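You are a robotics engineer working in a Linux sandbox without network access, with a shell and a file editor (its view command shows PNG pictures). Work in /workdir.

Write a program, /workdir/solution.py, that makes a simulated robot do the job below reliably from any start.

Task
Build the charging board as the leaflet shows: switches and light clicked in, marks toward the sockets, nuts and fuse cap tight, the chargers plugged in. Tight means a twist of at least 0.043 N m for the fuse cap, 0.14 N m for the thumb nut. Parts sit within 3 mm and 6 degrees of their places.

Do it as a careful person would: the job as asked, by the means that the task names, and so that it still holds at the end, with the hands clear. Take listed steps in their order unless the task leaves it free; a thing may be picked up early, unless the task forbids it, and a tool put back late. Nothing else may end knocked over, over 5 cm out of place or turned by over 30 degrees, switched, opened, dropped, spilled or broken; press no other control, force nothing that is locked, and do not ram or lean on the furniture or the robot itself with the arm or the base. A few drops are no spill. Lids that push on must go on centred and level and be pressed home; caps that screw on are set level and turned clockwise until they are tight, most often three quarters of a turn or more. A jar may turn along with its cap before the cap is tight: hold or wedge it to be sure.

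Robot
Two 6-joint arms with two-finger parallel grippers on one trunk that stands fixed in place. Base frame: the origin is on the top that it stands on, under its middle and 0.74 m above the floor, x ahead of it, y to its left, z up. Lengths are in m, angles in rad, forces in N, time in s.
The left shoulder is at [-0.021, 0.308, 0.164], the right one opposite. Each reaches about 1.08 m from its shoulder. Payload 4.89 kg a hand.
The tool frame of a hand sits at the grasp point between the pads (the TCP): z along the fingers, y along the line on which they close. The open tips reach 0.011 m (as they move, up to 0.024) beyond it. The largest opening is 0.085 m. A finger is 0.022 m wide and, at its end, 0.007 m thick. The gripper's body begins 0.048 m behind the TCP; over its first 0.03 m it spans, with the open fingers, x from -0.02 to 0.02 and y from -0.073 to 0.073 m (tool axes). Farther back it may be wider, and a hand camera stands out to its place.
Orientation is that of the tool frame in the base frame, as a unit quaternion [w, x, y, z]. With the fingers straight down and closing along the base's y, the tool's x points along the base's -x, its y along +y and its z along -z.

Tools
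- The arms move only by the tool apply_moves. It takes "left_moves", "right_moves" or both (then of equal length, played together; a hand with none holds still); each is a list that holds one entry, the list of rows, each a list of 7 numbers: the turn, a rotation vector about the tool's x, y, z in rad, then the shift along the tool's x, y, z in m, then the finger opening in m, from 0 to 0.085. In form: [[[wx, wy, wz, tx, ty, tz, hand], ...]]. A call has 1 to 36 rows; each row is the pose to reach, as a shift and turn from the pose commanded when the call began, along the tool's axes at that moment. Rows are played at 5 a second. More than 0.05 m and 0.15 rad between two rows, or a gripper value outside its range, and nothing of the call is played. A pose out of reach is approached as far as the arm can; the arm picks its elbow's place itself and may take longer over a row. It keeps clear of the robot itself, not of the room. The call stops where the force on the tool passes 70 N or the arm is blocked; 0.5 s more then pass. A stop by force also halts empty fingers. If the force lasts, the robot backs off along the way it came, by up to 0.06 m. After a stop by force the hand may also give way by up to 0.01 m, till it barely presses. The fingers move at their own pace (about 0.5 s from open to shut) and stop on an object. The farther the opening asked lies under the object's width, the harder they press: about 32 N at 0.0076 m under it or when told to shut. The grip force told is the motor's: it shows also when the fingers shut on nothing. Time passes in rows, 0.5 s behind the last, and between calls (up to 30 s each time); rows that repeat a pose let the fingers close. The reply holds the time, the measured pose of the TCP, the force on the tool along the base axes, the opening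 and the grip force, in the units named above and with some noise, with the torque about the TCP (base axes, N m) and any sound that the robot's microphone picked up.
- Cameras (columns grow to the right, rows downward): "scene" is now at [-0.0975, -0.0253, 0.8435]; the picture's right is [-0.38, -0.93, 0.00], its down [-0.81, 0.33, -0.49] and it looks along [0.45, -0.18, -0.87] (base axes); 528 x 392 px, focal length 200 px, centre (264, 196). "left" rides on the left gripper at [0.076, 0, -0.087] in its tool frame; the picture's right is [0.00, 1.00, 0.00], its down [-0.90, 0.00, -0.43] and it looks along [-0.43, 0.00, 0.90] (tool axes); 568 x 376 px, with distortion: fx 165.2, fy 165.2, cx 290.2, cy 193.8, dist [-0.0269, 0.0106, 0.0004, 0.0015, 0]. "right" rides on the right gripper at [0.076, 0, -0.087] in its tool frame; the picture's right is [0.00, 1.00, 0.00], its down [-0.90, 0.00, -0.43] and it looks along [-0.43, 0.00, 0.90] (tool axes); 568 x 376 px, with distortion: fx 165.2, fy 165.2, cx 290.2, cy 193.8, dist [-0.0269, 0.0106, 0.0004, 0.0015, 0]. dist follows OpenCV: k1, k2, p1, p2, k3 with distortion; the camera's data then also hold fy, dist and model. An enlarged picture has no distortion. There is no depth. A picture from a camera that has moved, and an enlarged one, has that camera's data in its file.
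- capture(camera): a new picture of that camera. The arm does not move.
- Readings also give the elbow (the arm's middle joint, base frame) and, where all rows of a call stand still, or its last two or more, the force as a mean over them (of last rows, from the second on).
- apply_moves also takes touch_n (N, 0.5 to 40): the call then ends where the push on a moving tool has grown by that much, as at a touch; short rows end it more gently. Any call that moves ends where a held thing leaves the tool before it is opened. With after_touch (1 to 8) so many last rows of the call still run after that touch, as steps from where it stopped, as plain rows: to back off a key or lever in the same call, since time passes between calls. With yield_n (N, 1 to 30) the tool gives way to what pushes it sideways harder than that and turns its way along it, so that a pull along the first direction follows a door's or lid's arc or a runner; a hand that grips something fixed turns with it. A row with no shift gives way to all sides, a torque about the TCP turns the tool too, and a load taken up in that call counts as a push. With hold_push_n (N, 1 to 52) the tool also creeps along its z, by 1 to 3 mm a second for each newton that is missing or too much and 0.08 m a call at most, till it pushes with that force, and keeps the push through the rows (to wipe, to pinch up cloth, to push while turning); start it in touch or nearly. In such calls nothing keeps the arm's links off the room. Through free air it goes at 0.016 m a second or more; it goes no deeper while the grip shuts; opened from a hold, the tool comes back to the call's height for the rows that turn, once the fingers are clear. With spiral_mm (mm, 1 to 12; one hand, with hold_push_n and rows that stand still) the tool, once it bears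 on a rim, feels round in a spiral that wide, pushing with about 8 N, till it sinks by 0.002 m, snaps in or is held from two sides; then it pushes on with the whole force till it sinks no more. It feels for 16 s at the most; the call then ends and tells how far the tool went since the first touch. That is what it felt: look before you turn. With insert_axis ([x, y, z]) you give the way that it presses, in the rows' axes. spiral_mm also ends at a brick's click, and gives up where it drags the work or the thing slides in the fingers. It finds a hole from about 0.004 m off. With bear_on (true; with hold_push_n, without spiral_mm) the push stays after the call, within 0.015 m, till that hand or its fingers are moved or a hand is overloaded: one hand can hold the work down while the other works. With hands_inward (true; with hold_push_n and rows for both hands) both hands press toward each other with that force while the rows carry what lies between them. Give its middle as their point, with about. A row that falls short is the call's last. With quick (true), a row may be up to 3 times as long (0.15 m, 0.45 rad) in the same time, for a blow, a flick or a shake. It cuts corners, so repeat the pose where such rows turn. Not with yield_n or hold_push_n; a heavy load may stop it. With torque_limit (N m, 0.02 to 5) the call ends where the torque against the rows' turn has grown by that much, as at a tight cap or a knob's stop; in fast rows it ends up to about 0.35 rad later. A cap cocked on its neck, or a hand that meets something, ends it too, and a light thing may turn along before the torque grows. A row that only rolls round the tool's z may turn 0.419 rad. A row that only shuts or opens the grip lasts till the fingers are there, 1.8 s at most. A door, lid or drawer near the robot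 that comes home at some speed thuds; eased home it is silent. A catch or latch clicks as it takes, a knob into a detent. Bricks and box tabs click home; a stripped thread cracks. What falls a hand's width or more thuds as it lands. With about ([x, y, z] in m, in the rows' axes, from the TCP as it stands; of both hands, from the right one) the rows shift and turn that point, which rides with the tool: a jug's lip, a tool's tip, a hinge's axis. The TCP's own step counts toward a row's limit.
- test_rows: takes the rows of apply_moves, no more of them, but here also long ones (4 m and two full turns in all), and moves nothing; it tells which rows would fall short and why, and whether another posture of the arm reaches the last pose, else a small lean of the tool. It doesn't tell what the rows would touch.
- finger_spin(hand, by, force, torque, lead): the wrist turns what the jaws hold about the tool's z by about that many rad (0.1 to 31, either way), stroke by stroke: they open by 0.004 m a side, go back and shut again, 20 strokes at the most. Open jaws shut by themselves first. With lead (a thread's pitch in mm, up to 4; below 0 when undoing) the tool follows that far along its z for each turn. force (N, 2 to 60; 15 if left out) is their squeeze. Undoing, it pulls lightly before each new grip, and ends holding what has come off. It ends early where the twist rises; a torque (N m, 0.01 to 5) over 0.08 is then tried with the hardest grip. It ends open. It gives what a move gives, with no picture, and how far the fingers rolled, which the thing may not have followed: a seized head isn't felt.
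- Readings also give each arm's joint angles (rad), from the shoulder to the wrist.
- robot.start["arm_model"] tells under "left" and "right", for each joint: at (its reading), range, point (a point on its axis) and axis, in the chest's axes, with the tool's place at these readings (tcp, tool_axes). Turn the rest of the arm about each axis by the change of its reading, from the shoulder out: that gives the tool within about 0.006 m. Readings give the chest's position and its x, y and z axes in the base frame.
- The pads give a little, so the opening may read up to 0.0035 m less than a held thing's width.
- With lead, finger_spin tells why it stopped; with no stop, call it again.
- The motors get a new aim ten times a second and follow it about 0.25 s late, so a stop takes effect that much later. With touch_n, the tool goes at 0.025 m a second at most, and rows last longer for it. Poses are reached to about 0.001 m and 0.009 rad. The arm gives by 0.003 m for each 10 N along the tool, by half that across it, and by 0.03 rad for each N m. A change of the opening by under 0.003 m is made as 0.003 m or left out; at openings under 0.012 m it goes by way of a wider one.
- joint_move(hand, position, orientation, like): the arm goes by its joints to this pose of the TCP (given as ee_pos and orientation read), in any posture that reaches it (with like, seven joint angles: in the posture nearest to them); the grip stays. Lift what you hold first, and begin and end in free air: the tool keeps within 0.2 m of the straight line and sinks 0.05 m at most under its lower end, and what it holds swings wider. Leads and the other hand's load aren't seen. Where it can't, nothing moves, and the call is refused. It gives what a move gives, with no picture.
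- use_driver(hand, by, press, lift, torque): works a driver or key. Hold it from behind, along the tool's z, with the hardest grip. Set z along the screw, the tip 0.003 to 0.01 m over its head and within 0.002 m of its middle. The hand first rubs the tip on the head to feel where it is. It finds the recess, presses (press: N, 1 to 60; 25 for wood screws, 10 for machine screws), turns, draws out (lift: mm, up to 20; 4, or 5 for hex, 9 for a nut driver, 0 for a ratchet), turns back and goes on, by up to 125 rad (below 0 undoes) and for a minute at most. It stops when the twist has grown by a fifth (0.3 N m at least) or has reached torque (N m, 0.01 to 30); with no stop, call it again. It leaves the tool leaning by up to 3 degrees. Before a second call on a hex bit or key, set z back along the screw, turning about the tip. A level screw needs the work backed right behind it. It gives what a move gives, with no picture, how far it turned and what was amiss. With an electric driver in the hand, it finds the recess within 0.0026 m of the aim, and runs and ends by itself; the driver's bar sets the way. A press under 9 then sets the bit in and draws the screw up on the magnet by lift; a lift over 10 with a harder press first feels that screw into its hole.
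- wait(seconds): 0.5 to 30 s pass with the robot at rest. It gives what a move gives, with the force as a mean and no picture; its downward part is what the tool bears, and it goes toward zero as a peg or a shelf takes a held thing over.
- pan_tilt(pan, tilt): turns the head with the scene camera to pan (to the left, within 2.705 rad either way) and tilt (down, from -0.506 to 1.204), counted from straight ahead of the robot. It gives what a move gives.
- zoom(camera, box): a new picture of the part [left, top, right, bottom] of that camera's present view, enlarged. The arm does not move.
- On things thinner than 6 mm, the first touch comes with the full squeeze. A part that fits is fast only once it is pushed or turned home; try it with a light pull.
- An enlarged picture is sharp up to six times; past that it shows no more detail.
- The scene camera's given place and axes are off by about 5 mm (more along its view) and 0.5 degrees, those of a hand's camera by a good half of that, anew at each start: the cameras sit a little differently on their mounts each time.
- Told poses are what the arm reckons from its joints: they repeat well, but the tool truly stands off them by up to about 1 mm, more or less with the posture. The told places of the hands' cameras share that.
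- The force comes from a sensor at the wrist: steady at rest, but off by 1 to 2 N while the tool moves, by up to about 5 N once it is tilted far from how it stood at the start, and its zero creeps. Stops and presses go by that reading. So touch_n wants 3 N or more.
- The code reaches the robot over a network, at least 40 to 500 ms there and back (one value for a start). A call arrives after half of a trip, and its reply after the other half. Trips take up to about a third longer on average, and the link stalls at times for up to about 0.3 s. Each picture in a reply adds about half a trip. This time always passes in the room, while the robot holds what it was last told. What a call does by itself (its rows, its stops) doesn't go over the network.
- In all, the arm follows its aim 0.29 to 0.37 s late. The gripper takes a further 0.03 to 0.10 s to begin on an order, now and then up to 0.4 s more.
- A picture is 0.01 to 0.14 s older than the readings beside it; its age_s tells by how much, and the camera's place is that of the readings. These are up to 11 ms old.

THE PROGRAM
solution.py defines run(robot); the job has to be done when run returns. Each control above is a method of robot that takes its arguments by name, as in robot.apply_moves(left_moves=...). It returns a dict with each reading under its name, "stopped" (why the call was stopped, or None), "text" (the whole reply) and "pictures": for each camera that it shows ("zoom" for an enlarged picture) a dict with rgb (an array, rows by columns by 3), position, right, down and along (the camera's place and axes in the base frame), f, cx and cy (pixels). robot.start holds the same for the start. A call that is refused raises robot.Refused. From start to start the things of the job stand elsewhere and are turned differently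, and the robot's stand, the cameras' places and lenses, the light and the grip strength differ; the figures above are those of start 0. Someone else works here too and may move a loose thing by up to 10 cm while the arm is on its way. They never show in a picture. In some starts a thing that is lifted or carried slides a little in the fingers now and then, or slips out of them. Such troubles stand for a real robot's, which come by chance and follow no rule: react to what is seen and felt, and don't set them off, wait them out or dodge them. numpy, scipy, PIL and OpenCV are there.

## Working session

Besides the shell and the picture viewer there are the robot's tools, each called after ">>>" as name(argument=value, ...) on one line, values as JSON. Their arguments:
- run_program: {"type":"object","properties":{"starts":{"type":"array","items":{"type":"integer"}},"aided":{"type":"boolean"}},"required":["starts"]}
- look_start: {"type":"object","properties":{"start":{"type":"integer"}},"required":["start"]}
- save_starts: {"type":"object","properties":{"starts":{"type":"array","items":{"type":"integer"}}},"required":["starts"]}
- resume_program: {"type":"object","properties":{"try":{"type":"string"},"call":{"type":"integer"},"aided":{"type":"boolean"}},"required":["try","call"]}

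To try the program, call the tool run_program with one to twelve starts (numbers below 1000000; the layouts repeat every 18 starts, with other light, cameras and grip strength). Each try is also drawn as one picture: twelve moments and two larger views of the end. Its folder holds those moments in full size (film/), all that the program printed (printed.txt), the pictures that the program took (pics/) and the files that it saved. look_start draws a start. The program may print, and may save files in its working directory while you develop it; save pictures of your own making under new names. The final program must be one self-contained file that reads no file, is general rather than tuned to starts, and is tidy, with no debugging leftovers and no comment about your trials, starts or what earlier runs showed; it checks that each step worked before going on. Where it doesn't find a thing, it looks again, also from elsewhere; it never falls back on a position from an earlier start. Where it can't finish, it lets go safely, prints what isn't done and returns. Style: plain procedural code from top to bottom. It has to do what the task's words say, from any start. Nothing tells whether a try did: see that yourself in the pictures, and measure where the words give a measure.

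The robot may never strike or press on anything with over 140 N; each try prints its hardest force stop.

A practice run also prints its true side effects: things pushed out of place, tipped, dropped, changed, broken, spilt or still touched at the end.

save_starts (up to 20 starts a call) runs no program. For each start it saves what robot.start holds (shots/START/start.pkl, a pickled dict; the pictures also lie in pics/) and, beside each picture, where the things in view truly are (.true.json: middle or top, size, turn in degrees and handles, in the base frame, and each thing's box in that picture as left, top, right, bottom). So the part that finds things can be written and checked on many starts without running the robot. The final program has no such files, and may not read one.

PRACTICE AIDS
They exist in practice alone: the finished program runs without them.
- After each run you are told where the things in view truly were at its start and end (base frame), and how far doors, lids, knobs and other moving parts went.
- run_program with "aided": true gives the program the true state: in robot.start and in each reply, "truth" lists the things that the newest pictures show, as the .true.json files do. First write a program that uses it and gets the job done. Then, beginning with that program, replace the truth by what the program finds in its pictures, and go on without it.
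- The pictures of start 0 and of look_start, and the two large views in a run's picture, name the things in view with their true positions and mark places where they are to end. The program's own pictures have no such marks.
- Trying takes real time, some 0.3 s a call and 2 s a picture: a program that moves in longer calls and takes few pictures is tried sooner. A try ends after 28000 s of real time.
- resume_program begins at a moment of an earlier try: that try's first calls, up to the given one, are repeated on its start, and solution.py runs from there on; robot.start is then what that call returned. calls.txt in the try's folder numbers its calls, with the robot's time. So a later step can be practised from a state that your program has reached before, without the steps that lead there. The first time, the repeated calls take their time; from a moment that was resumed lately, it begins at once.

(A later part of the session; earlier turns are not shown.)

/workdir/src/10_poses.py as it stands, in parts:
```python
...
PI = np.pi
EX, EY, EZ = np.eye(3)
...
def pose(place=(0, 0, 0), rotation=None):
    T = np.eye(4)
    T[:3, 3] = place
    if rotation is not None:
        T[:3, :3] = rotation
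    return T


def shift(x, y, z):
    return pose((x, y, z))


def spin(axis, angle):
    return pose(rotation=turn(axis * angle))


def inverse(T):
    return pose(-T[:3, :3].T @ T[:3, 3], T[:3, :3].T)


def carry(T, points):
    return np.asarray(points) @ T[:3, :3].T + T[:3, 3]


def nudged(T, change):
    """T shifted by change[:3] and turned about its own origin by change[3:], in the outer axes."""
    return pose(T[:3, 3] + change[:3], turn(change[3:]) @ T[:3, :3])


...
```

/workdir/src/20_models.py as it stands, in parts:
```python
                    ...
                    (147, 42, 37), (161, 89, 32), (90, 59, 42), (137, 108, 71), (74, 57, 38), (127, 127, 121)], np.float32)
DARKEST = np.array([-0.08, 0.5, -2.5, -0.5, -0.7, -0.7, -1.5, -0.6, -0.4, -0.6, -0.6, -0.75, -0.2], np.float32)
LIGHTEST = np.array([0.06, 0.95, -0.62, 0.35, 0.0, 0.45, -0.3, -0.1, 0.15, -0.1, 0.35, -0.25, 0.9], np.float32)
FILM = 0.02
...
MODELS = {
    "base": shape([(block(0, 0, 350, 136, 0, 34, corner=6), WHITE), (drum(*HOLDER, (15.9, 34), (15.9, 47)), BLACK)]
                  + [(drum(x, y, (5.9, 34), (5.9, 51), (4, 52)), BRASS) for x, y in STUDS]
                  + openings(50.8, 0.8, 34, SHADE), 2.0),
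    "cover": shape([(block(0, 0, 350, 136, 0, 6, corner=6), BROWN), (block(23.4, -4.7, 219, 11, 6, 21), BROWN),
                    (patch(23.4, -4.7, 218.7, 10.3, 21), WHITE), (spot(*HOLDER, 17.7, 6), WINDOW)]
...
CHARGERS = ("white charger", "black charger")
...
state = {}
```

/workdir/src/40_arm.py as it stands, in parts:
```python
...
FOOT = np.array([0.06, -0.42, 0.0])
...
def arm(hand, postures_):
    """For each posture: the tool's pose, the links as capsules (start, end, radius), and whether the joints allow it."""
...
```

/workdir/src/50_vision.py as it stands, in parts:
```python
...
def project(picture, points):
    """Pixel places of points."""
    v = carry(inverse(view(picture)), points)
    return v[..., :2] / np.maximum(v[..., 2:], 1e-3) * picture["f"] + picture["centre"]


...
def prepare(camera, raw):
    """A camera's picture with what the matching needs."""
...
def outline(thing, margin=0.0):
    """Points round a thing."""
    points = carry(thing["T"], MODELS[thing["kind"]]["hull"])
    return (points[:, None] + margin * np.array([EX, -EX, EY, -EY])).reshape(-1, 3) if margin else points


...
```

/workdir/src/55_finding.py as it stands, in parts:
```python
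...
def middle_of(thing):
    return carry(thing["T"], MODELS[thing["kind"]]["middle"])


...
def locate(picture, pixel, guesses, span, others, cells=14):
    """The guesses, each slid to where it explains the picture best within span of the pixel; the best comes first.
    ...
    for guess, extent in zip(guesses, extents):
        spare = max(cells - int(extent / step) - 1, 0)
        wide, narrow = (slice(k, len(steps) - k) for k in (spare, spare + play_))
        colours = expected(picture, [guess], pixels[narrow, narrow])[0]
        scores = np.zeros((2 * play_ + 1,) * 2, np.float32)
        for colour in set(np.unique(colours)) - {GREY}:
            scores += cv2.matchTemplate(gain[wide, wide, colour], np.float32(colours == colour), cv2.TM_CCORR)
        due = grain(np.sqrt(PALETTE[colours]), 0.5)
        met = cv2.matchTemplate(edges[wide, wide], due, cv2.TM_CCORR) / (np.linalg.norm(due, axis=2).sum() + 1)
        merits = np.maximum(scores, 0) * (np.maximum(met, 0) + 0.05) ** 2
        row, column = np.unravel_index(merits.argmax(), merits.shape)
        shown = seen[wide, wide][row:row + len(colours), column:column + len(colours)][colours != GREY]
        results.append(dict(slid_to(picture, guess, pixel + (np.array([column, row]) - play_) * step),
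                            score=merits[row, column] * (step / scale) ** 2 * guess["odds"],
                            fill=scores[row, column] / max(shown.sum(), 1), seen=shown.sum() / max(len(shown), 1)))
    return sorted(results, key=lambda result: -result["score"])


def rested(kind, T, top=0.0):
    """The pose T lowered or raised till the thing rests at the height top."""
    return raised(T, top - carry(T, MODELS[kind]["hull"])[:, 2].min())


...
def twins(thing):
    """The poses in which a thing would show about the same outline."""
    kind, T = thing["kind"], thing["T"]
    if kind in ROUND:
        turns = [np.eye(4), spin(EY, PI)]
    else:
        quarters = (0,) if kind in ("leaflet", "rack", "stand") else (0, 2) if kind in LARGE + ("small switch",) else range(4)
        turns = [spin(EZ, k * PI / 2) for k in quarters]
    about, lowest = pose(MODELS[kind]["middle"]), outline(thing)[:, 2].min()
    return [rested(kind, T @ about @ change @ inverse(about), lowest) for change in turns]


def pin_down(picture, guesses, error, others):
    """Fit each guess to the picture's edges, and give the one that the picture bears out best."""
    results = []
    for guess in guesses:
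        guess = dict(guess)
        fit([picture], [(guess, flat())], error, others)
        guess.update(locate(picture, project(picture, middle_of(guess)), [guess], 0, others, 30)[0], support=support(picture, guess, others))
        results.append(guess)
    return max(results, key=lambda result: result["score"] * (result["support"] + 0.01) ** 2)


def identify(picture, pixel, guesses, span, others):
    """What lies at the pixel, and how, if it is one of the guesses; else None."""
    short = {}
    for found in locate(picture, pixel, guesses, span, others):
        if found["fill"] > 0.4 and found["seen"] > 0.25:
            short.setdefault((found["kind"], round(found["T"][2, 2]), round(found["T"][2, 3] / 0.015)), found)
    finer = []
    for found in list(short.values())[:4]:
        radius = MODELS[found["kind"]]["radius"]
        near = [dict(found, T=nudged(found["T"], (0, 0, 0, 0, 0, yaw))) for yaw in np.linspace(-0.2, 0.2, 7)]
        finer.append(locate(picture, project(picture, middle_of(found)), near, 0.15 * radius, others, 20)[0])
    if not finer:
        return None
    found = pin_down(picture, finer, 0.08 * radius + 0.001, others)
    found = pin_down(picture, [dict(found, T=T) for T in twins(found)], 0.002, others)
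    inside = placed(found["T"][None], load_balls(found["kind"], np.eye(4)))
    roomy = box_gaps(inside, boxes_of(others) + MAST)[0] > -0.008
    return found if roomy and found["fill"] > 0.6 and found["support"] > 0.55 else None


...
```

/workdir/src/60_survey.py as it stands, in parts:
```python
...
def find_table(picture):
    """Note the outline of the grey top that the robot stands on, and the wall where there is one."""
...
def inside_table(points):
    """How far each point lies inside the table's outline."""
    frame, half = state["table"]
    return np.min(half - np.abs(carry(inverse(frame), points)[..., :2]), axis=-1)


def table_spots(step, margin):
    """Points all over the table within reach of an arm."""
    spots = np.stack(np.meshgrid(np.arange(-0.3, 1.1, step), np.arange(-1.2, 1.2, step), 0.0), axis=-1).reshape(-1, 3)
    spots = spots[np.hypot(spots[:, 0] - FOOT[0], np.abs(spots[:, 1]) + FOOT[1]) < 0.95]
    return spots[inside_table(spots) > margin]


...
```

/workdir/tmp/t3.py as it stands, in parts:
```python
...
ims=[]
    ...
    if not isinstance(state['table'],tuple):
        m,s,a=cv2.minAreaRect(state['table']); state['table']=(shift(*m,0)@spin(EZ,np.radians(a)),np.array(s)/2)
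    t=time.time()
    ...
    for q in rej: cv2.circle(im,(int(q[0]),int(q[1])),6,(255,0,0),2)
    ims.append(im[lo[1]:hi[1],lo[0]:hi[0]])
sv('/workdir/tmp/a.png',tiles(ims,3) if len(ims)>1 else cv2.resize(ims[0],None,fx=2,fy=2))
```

View /workdir/tmp/a.png

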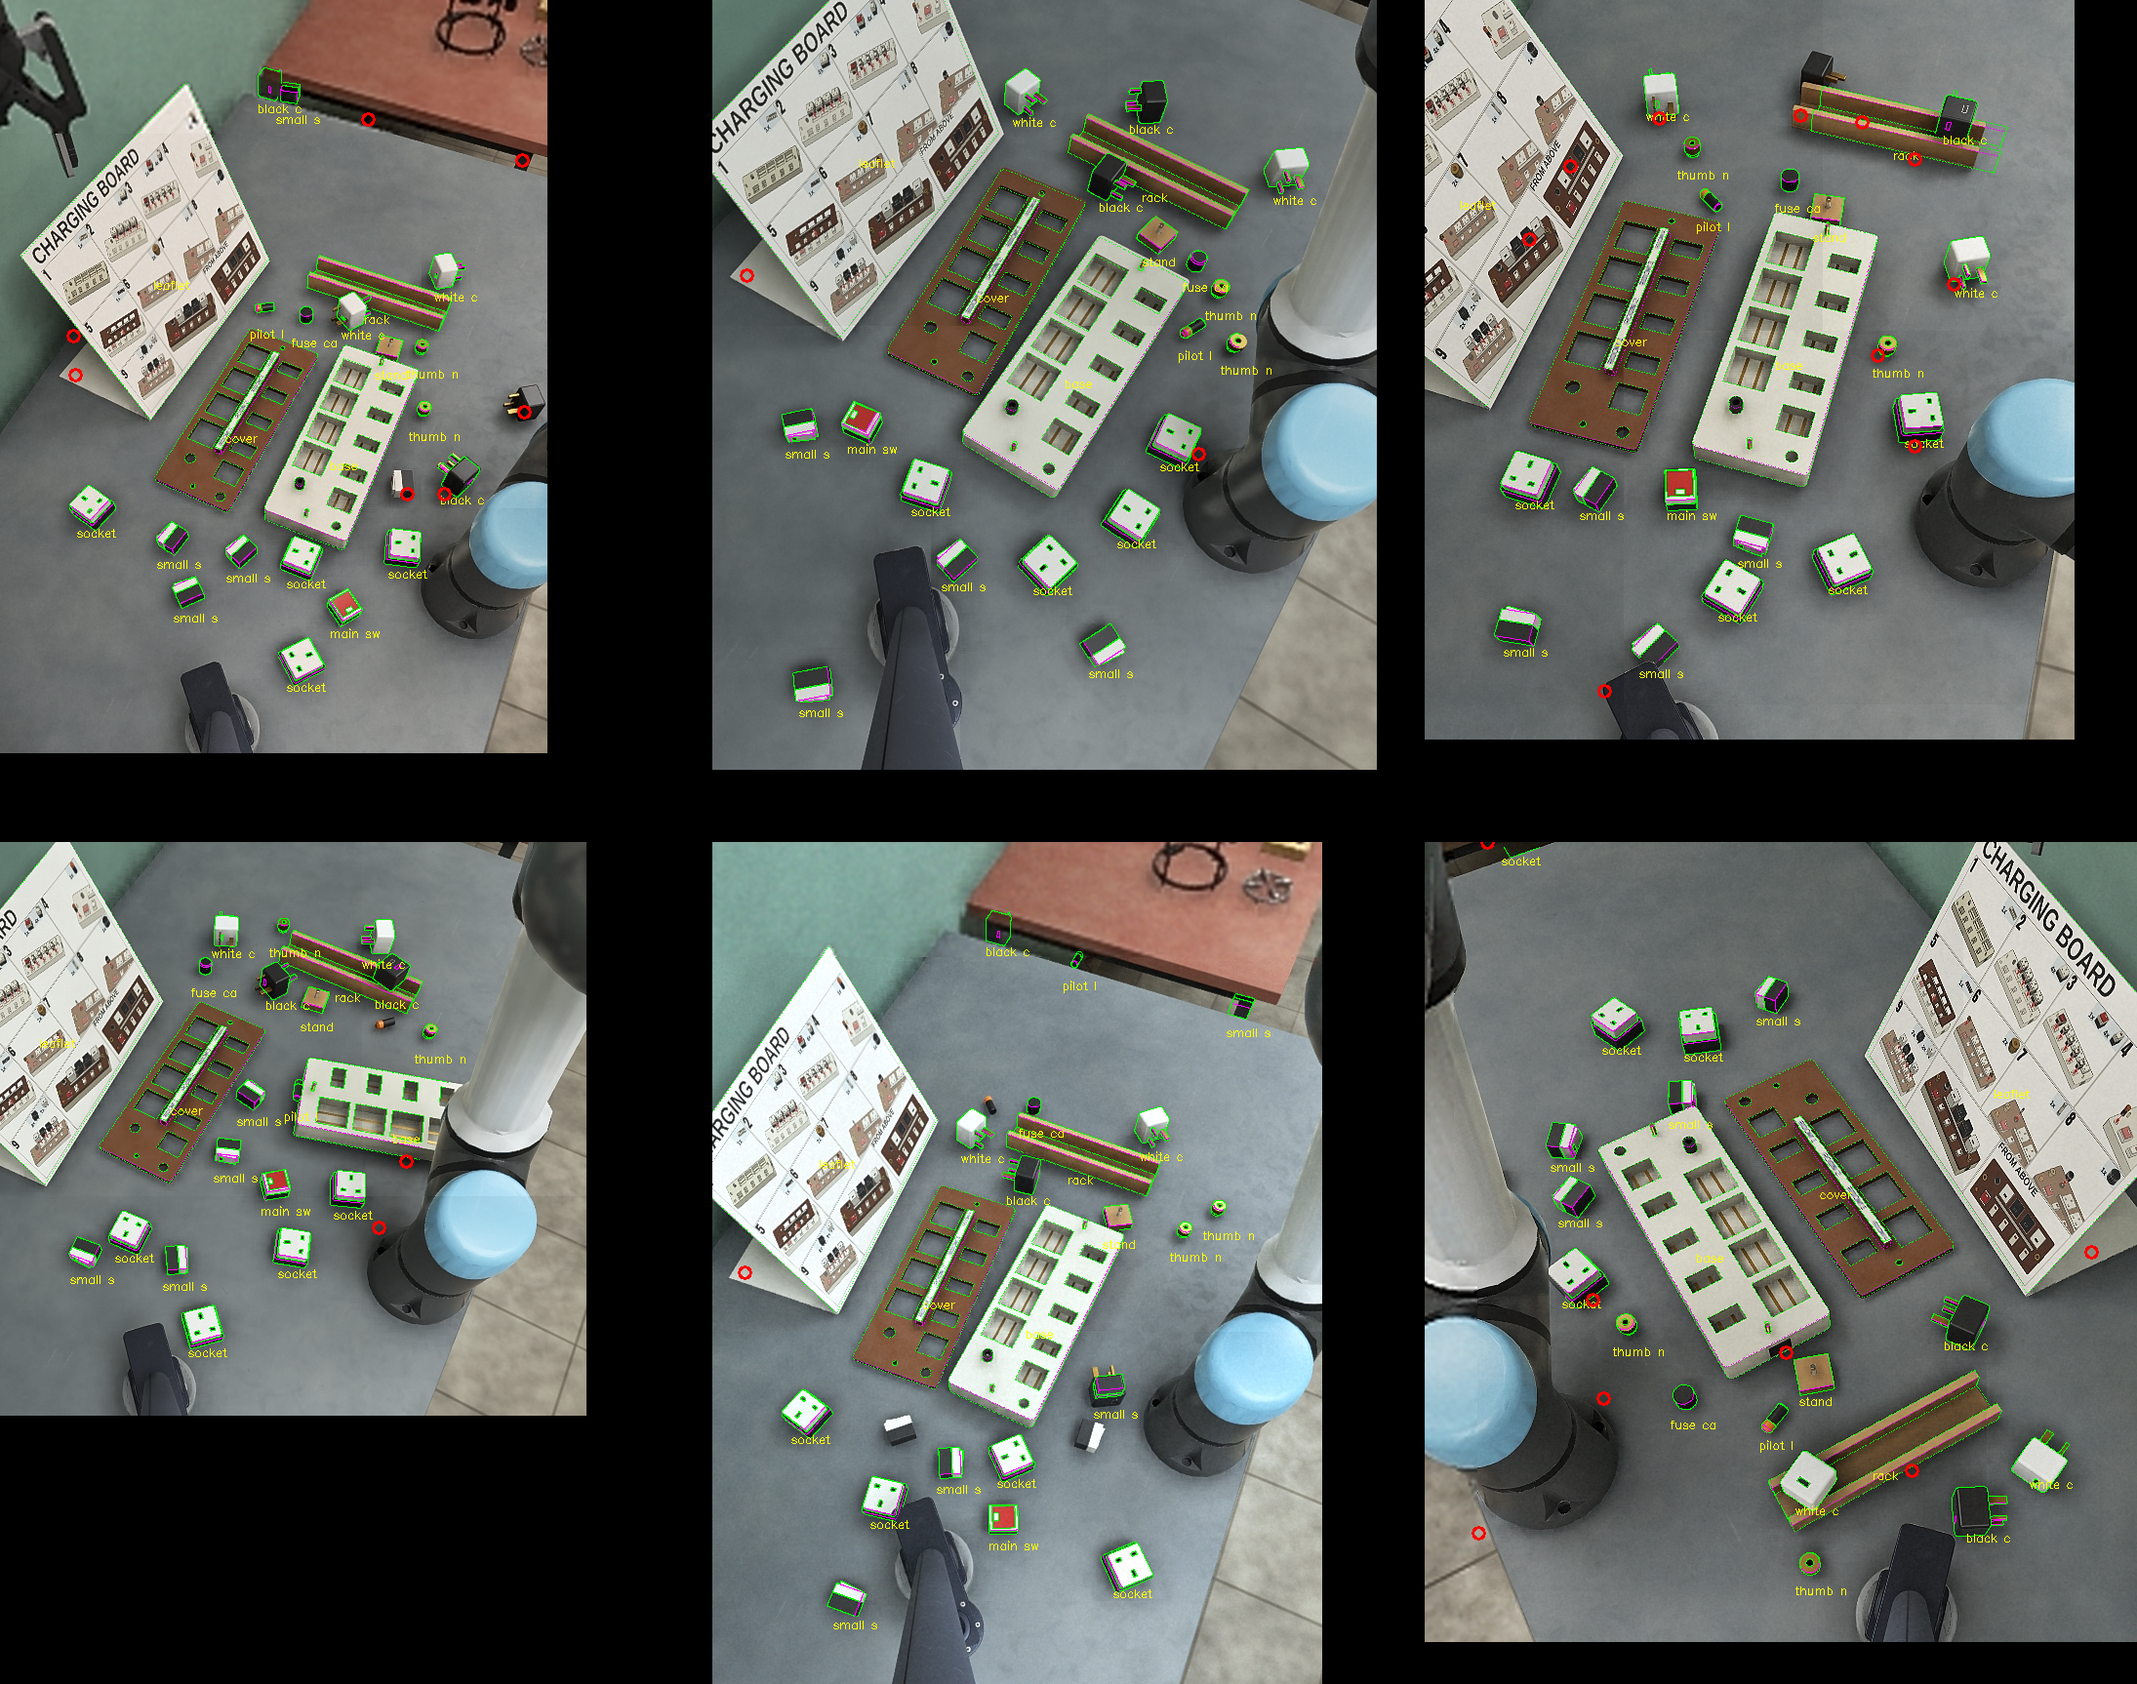

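```bash
cd /workdir; cat > dev/ed.py <<'EOF'
def sub(f,a,b):
    f='/workdir/src/'+f if not f.startswith(('/','dev','tmp')) else f
    s=open(f).read(); assert s.count(a)==1,(f,a,s.count(a)); open(f,'w').write(s.replace(a,b))
def cut(f,a,b,new):
    """replace from marker a up to (not including) marker b"""
    f='/workdir/src/'+f if not f.startswith(('/','dev','tmp')) else f
    s=open(f).read(); assert s.count(a)==1,(f,a,s.count(a)); i=s.index(a); j=len(s) if b is None else s.index(b,i+1); open(f,'w').write(s[:i]+new+s[j:])
EOF
python - <<'EOF'
exec(open('dev/ed.py').read())
F='55_finding.py'
sub(F,'''        met = cv2.matchTemplate(edges[wide, wide], due, cv2.TM_CCORR) / (np.linalg.norm(due, axis=2).sum() + 1)
        merits = np.maximum(scores, 0) * (np.maximum(met, 0) + 0.05) ** 2
''','''        met = cv2.matchTemplate(edges[wide, wide], due, cv2.TM_CCORR)
        owed = cv2.matchTemplate(np.float32(seen[wide, wide]), np.linalg.norm(due, axis=2), cv2.TM_CCORR)
        merits = np.maximum(scores, 0) * np.maximum(met, 1) * (np.maximum(met, 1) / (owed + 5))
''')
sub(F,'(step / scale) ** 2 * guess["odds"]','(step / scale) ** 3 * guess["odds"]')
sub(F,'''    about, lowest = pose(MODELS[kind]["middle"]), outline(thing)[:, 2].min()
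    return [rested(kind, T @ about @ change @ inverse(about), lowest) for change in turns]
''','''    about, lowest = pose(MODELS[kind]["boxes"][0][0][:3, 3] if kind in CHARGERS else MODELS[kind]["middle"]), outline(thing)[:, 2].min()
    poses = [T @ about @ change for change in turns]
    if kind in CHARGERS and abs(T[2, 2]) < 0.5:
        poses = [nudged(P, (0, 0, 0, 0, 0, k * PI / 2)) for P in poses for k in range(4)]
    return [rested(kind, P @ inverse(about), lowest) for P in poses]
''')
sub(F,'''    found = pin_down(picture, [dict(found, T=T) for T in twins(found)], 0.002, others)
''','''    alike = [locate(picture, project(picture, middle_of(twin)), [twin], 0.005, others, 20)[0]
             for twin in (dict(found, T=T) for T in twins(found))]
    found = pin_down(picture, [found] + sorted(alike, key=lambda twin: -twin["score"])[:4], 0.002, others)
''')
sub(F,'''    return found if roomy and''','''    return found if roomy and inside_table(middle_of(found)) > 0.01 and''')
sub(F,'''key=lambda result: result["score"] * (result["support"] + 0.01) ** 2)''','''key=lambda result: result["score"] * (result["support"] + 0.01))''')
sub('60_survey.py','''    """How far each point lies inside the table's outline."""
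    frame, half = state["table"]
    return np.min(half - np.abs(carry(inverse(frame), points)[..., :2]), axis=-1)
''','''    """How far each point lies inside that part of the table which the arms reach."""
    frame, half = state["table"]
    return np.minimum(np.min(half - np.abs(carry(inverse(frame), points)[..., :2]), axis=-1),
                      0.95 - np.hypot(points[..., 0] - FOOT[0], np.abs(points[..., 1]) + FOOT[1]))
''')
sub('60_survey.py','''    spots = spots[np.hypot(spots[:, 0] - FOOT[0], np.abs(spots[:, 1]) + FOOT[1]) < 0.95]
''','')
sub('60_survey.py','''"""Points all over the table within reach of an arm."""''','''"""Points all over the table."""''')
sub('20_models.py','-0.7, -0.7, -1.5, -0.6','-0.7, -1.2, -1.5, -0.6')
sub('20_models.py','0.95, -0.62,','0.95, -0.5,')
EOF
python - <<'EOF'
s=open('/workdir/tmp/t3.py').read()
s=s.replace("""m,s,a=cv2.minAreaRect(state['table']); state['table']=(shift(*m,0)@spin(EZ,np.radians(a)),np.array(s)/2)""","""raw=dict(rgb=cv2.resize(p['rgb'],None,fx=1/3,fy=1/3,interpolation=cv2.INTER_AREA),f=p['f']/3,cx=(p['centre'][0]+.5)/3,cy=(p['centre'][1]+.5)/3,position=p['told'][:3,3],right=p['told'][:3,0],down=p['told'][:3,1],along=p['told'][:3,2]); find_table(prepare('scene',raw))""")
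s=s.replace("    ims.append(im[lo[1]:hi[1],lo[0]:hi[0]])","    ims.append(im[lo[1]:hi[1],lo[0]:hi[0]][:640,:640])")
open('/workdir/tmp/t3.py','w').write(s)
EOF
export OMP_NUM_THREADS=1; time python tmp/t3.py runs/010_start*/overview.pkl
```

```text
runs/010_start0/overview.pkl 1.8 29.2 rej 12 missing {'black charger': 1}
  black charger  [ 0.2378 -0.4857  0.021 ] up [1 0 0] score 7.6 fill 0.94 seen 1.00 sup 0.98 
  fuse cap       [ 0.6347 -0.3963  0.0095] up [ 0  0 -1] score 3.4 fill 3.20 seen 1.00 sup 0.98 err [-12.  -2.  -1.] dyaw 140
runs/010_start11/overview.pkl 1.7 21.7 rej 3 missing {}
  cover          [ 0.465  -0.1971  0.0105] up [0 0 1] score 3117.9 fill 2.85 seen 1.00 sup 0.73 err [11. -2. -0.] dyaw 1
  base           [ 0.3035 -0.276   0.026 ] up [0 0 1] score 3843.2 fill 3.52 seen 1.00 sup 0.79 err [ 9. -3.  0.] dyaw 0
  small switch   [-0.03    0.1162  0.011 ] up [1 0 0] score 7.3 fill 2.59 seen 1.00 sup 0.79 err [ 5. -4.  0.] dyaw 155
  thumb nut      [ 0.3769 -0.4991  0.0085] up [0 0 1] score 2.0 fill 3.20 seen 1.00 sup 0.79 err [14. -7. -0.] dyaw -133
  thumb nut      [ 0.2917 -0.4914  0.0085] up [0 0 1] score 0.9 fill 2.91 seen 0.74 sup 0.70 err [13. -6. -0.] dyaw 62
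runs/010_start5/overview.pkl 1.7 22.7 rej 5 missing {}
  leaflet        [ 0.6646 -0.0828  0.1311] up [0 0 1] score 10356.6 fill 2.81 seen 0.99 sup 0.78 
  thumb nut      [ 0.3059 -0.4426  0.0085] up [0 0 1] score 1.9 fill 3.19 seen 1.00 sup 0.79 err [-1.  6. -0.] dyaw 141
  black charger  [ 0.6932 -0.5746  0.0495] up [1 0 0] score 1.4 fill 0.73 seen 1.00 sup 0.70 
runs/010_start7/overview.pkl 1.7 24.2 rej 7 missing {}
  leaflet        [0.5805 0.0043 0.1311] up [0 0 1] score 10059.9 fill 2.99 seen 0.99 sup 0.79 
  black charger  [ 0.5954 -0.5944  0.0344] up [0 0 1] score 6.9 fill 1.16 seen 1.00 sup 0.84 
runs/010_start8/overview.pkl 1.7 22.1 rej 3 missing {}
  fuse cap       [ 0.7086 -0.424   0.0095] up [ 0  0 -1] score 3.5 fill 3.09 seen 1.00 sup 0.99 err [-0.  9. -1.] dyaw 62
runs/010_start9/overview.pkl 1.6 26.7 rej 12 missing {'socket': 1, 'main switch': 1}
  leaflet        [0.6168 0.0378 0.1311] up [0 0 1] score 8242.3 fill 2.77 seen 0.99 sup 0.78 
  fuse cap       [0.1714 0.2988 0.0095] up [ 0  0 -1] score 2.1 fill 2.99 seen 1.00 sup 0.99 err [ 0. -1. -1.] dyaw -67
real	2m39.767s
user	2m36.911s
sys	0m2.868s
```

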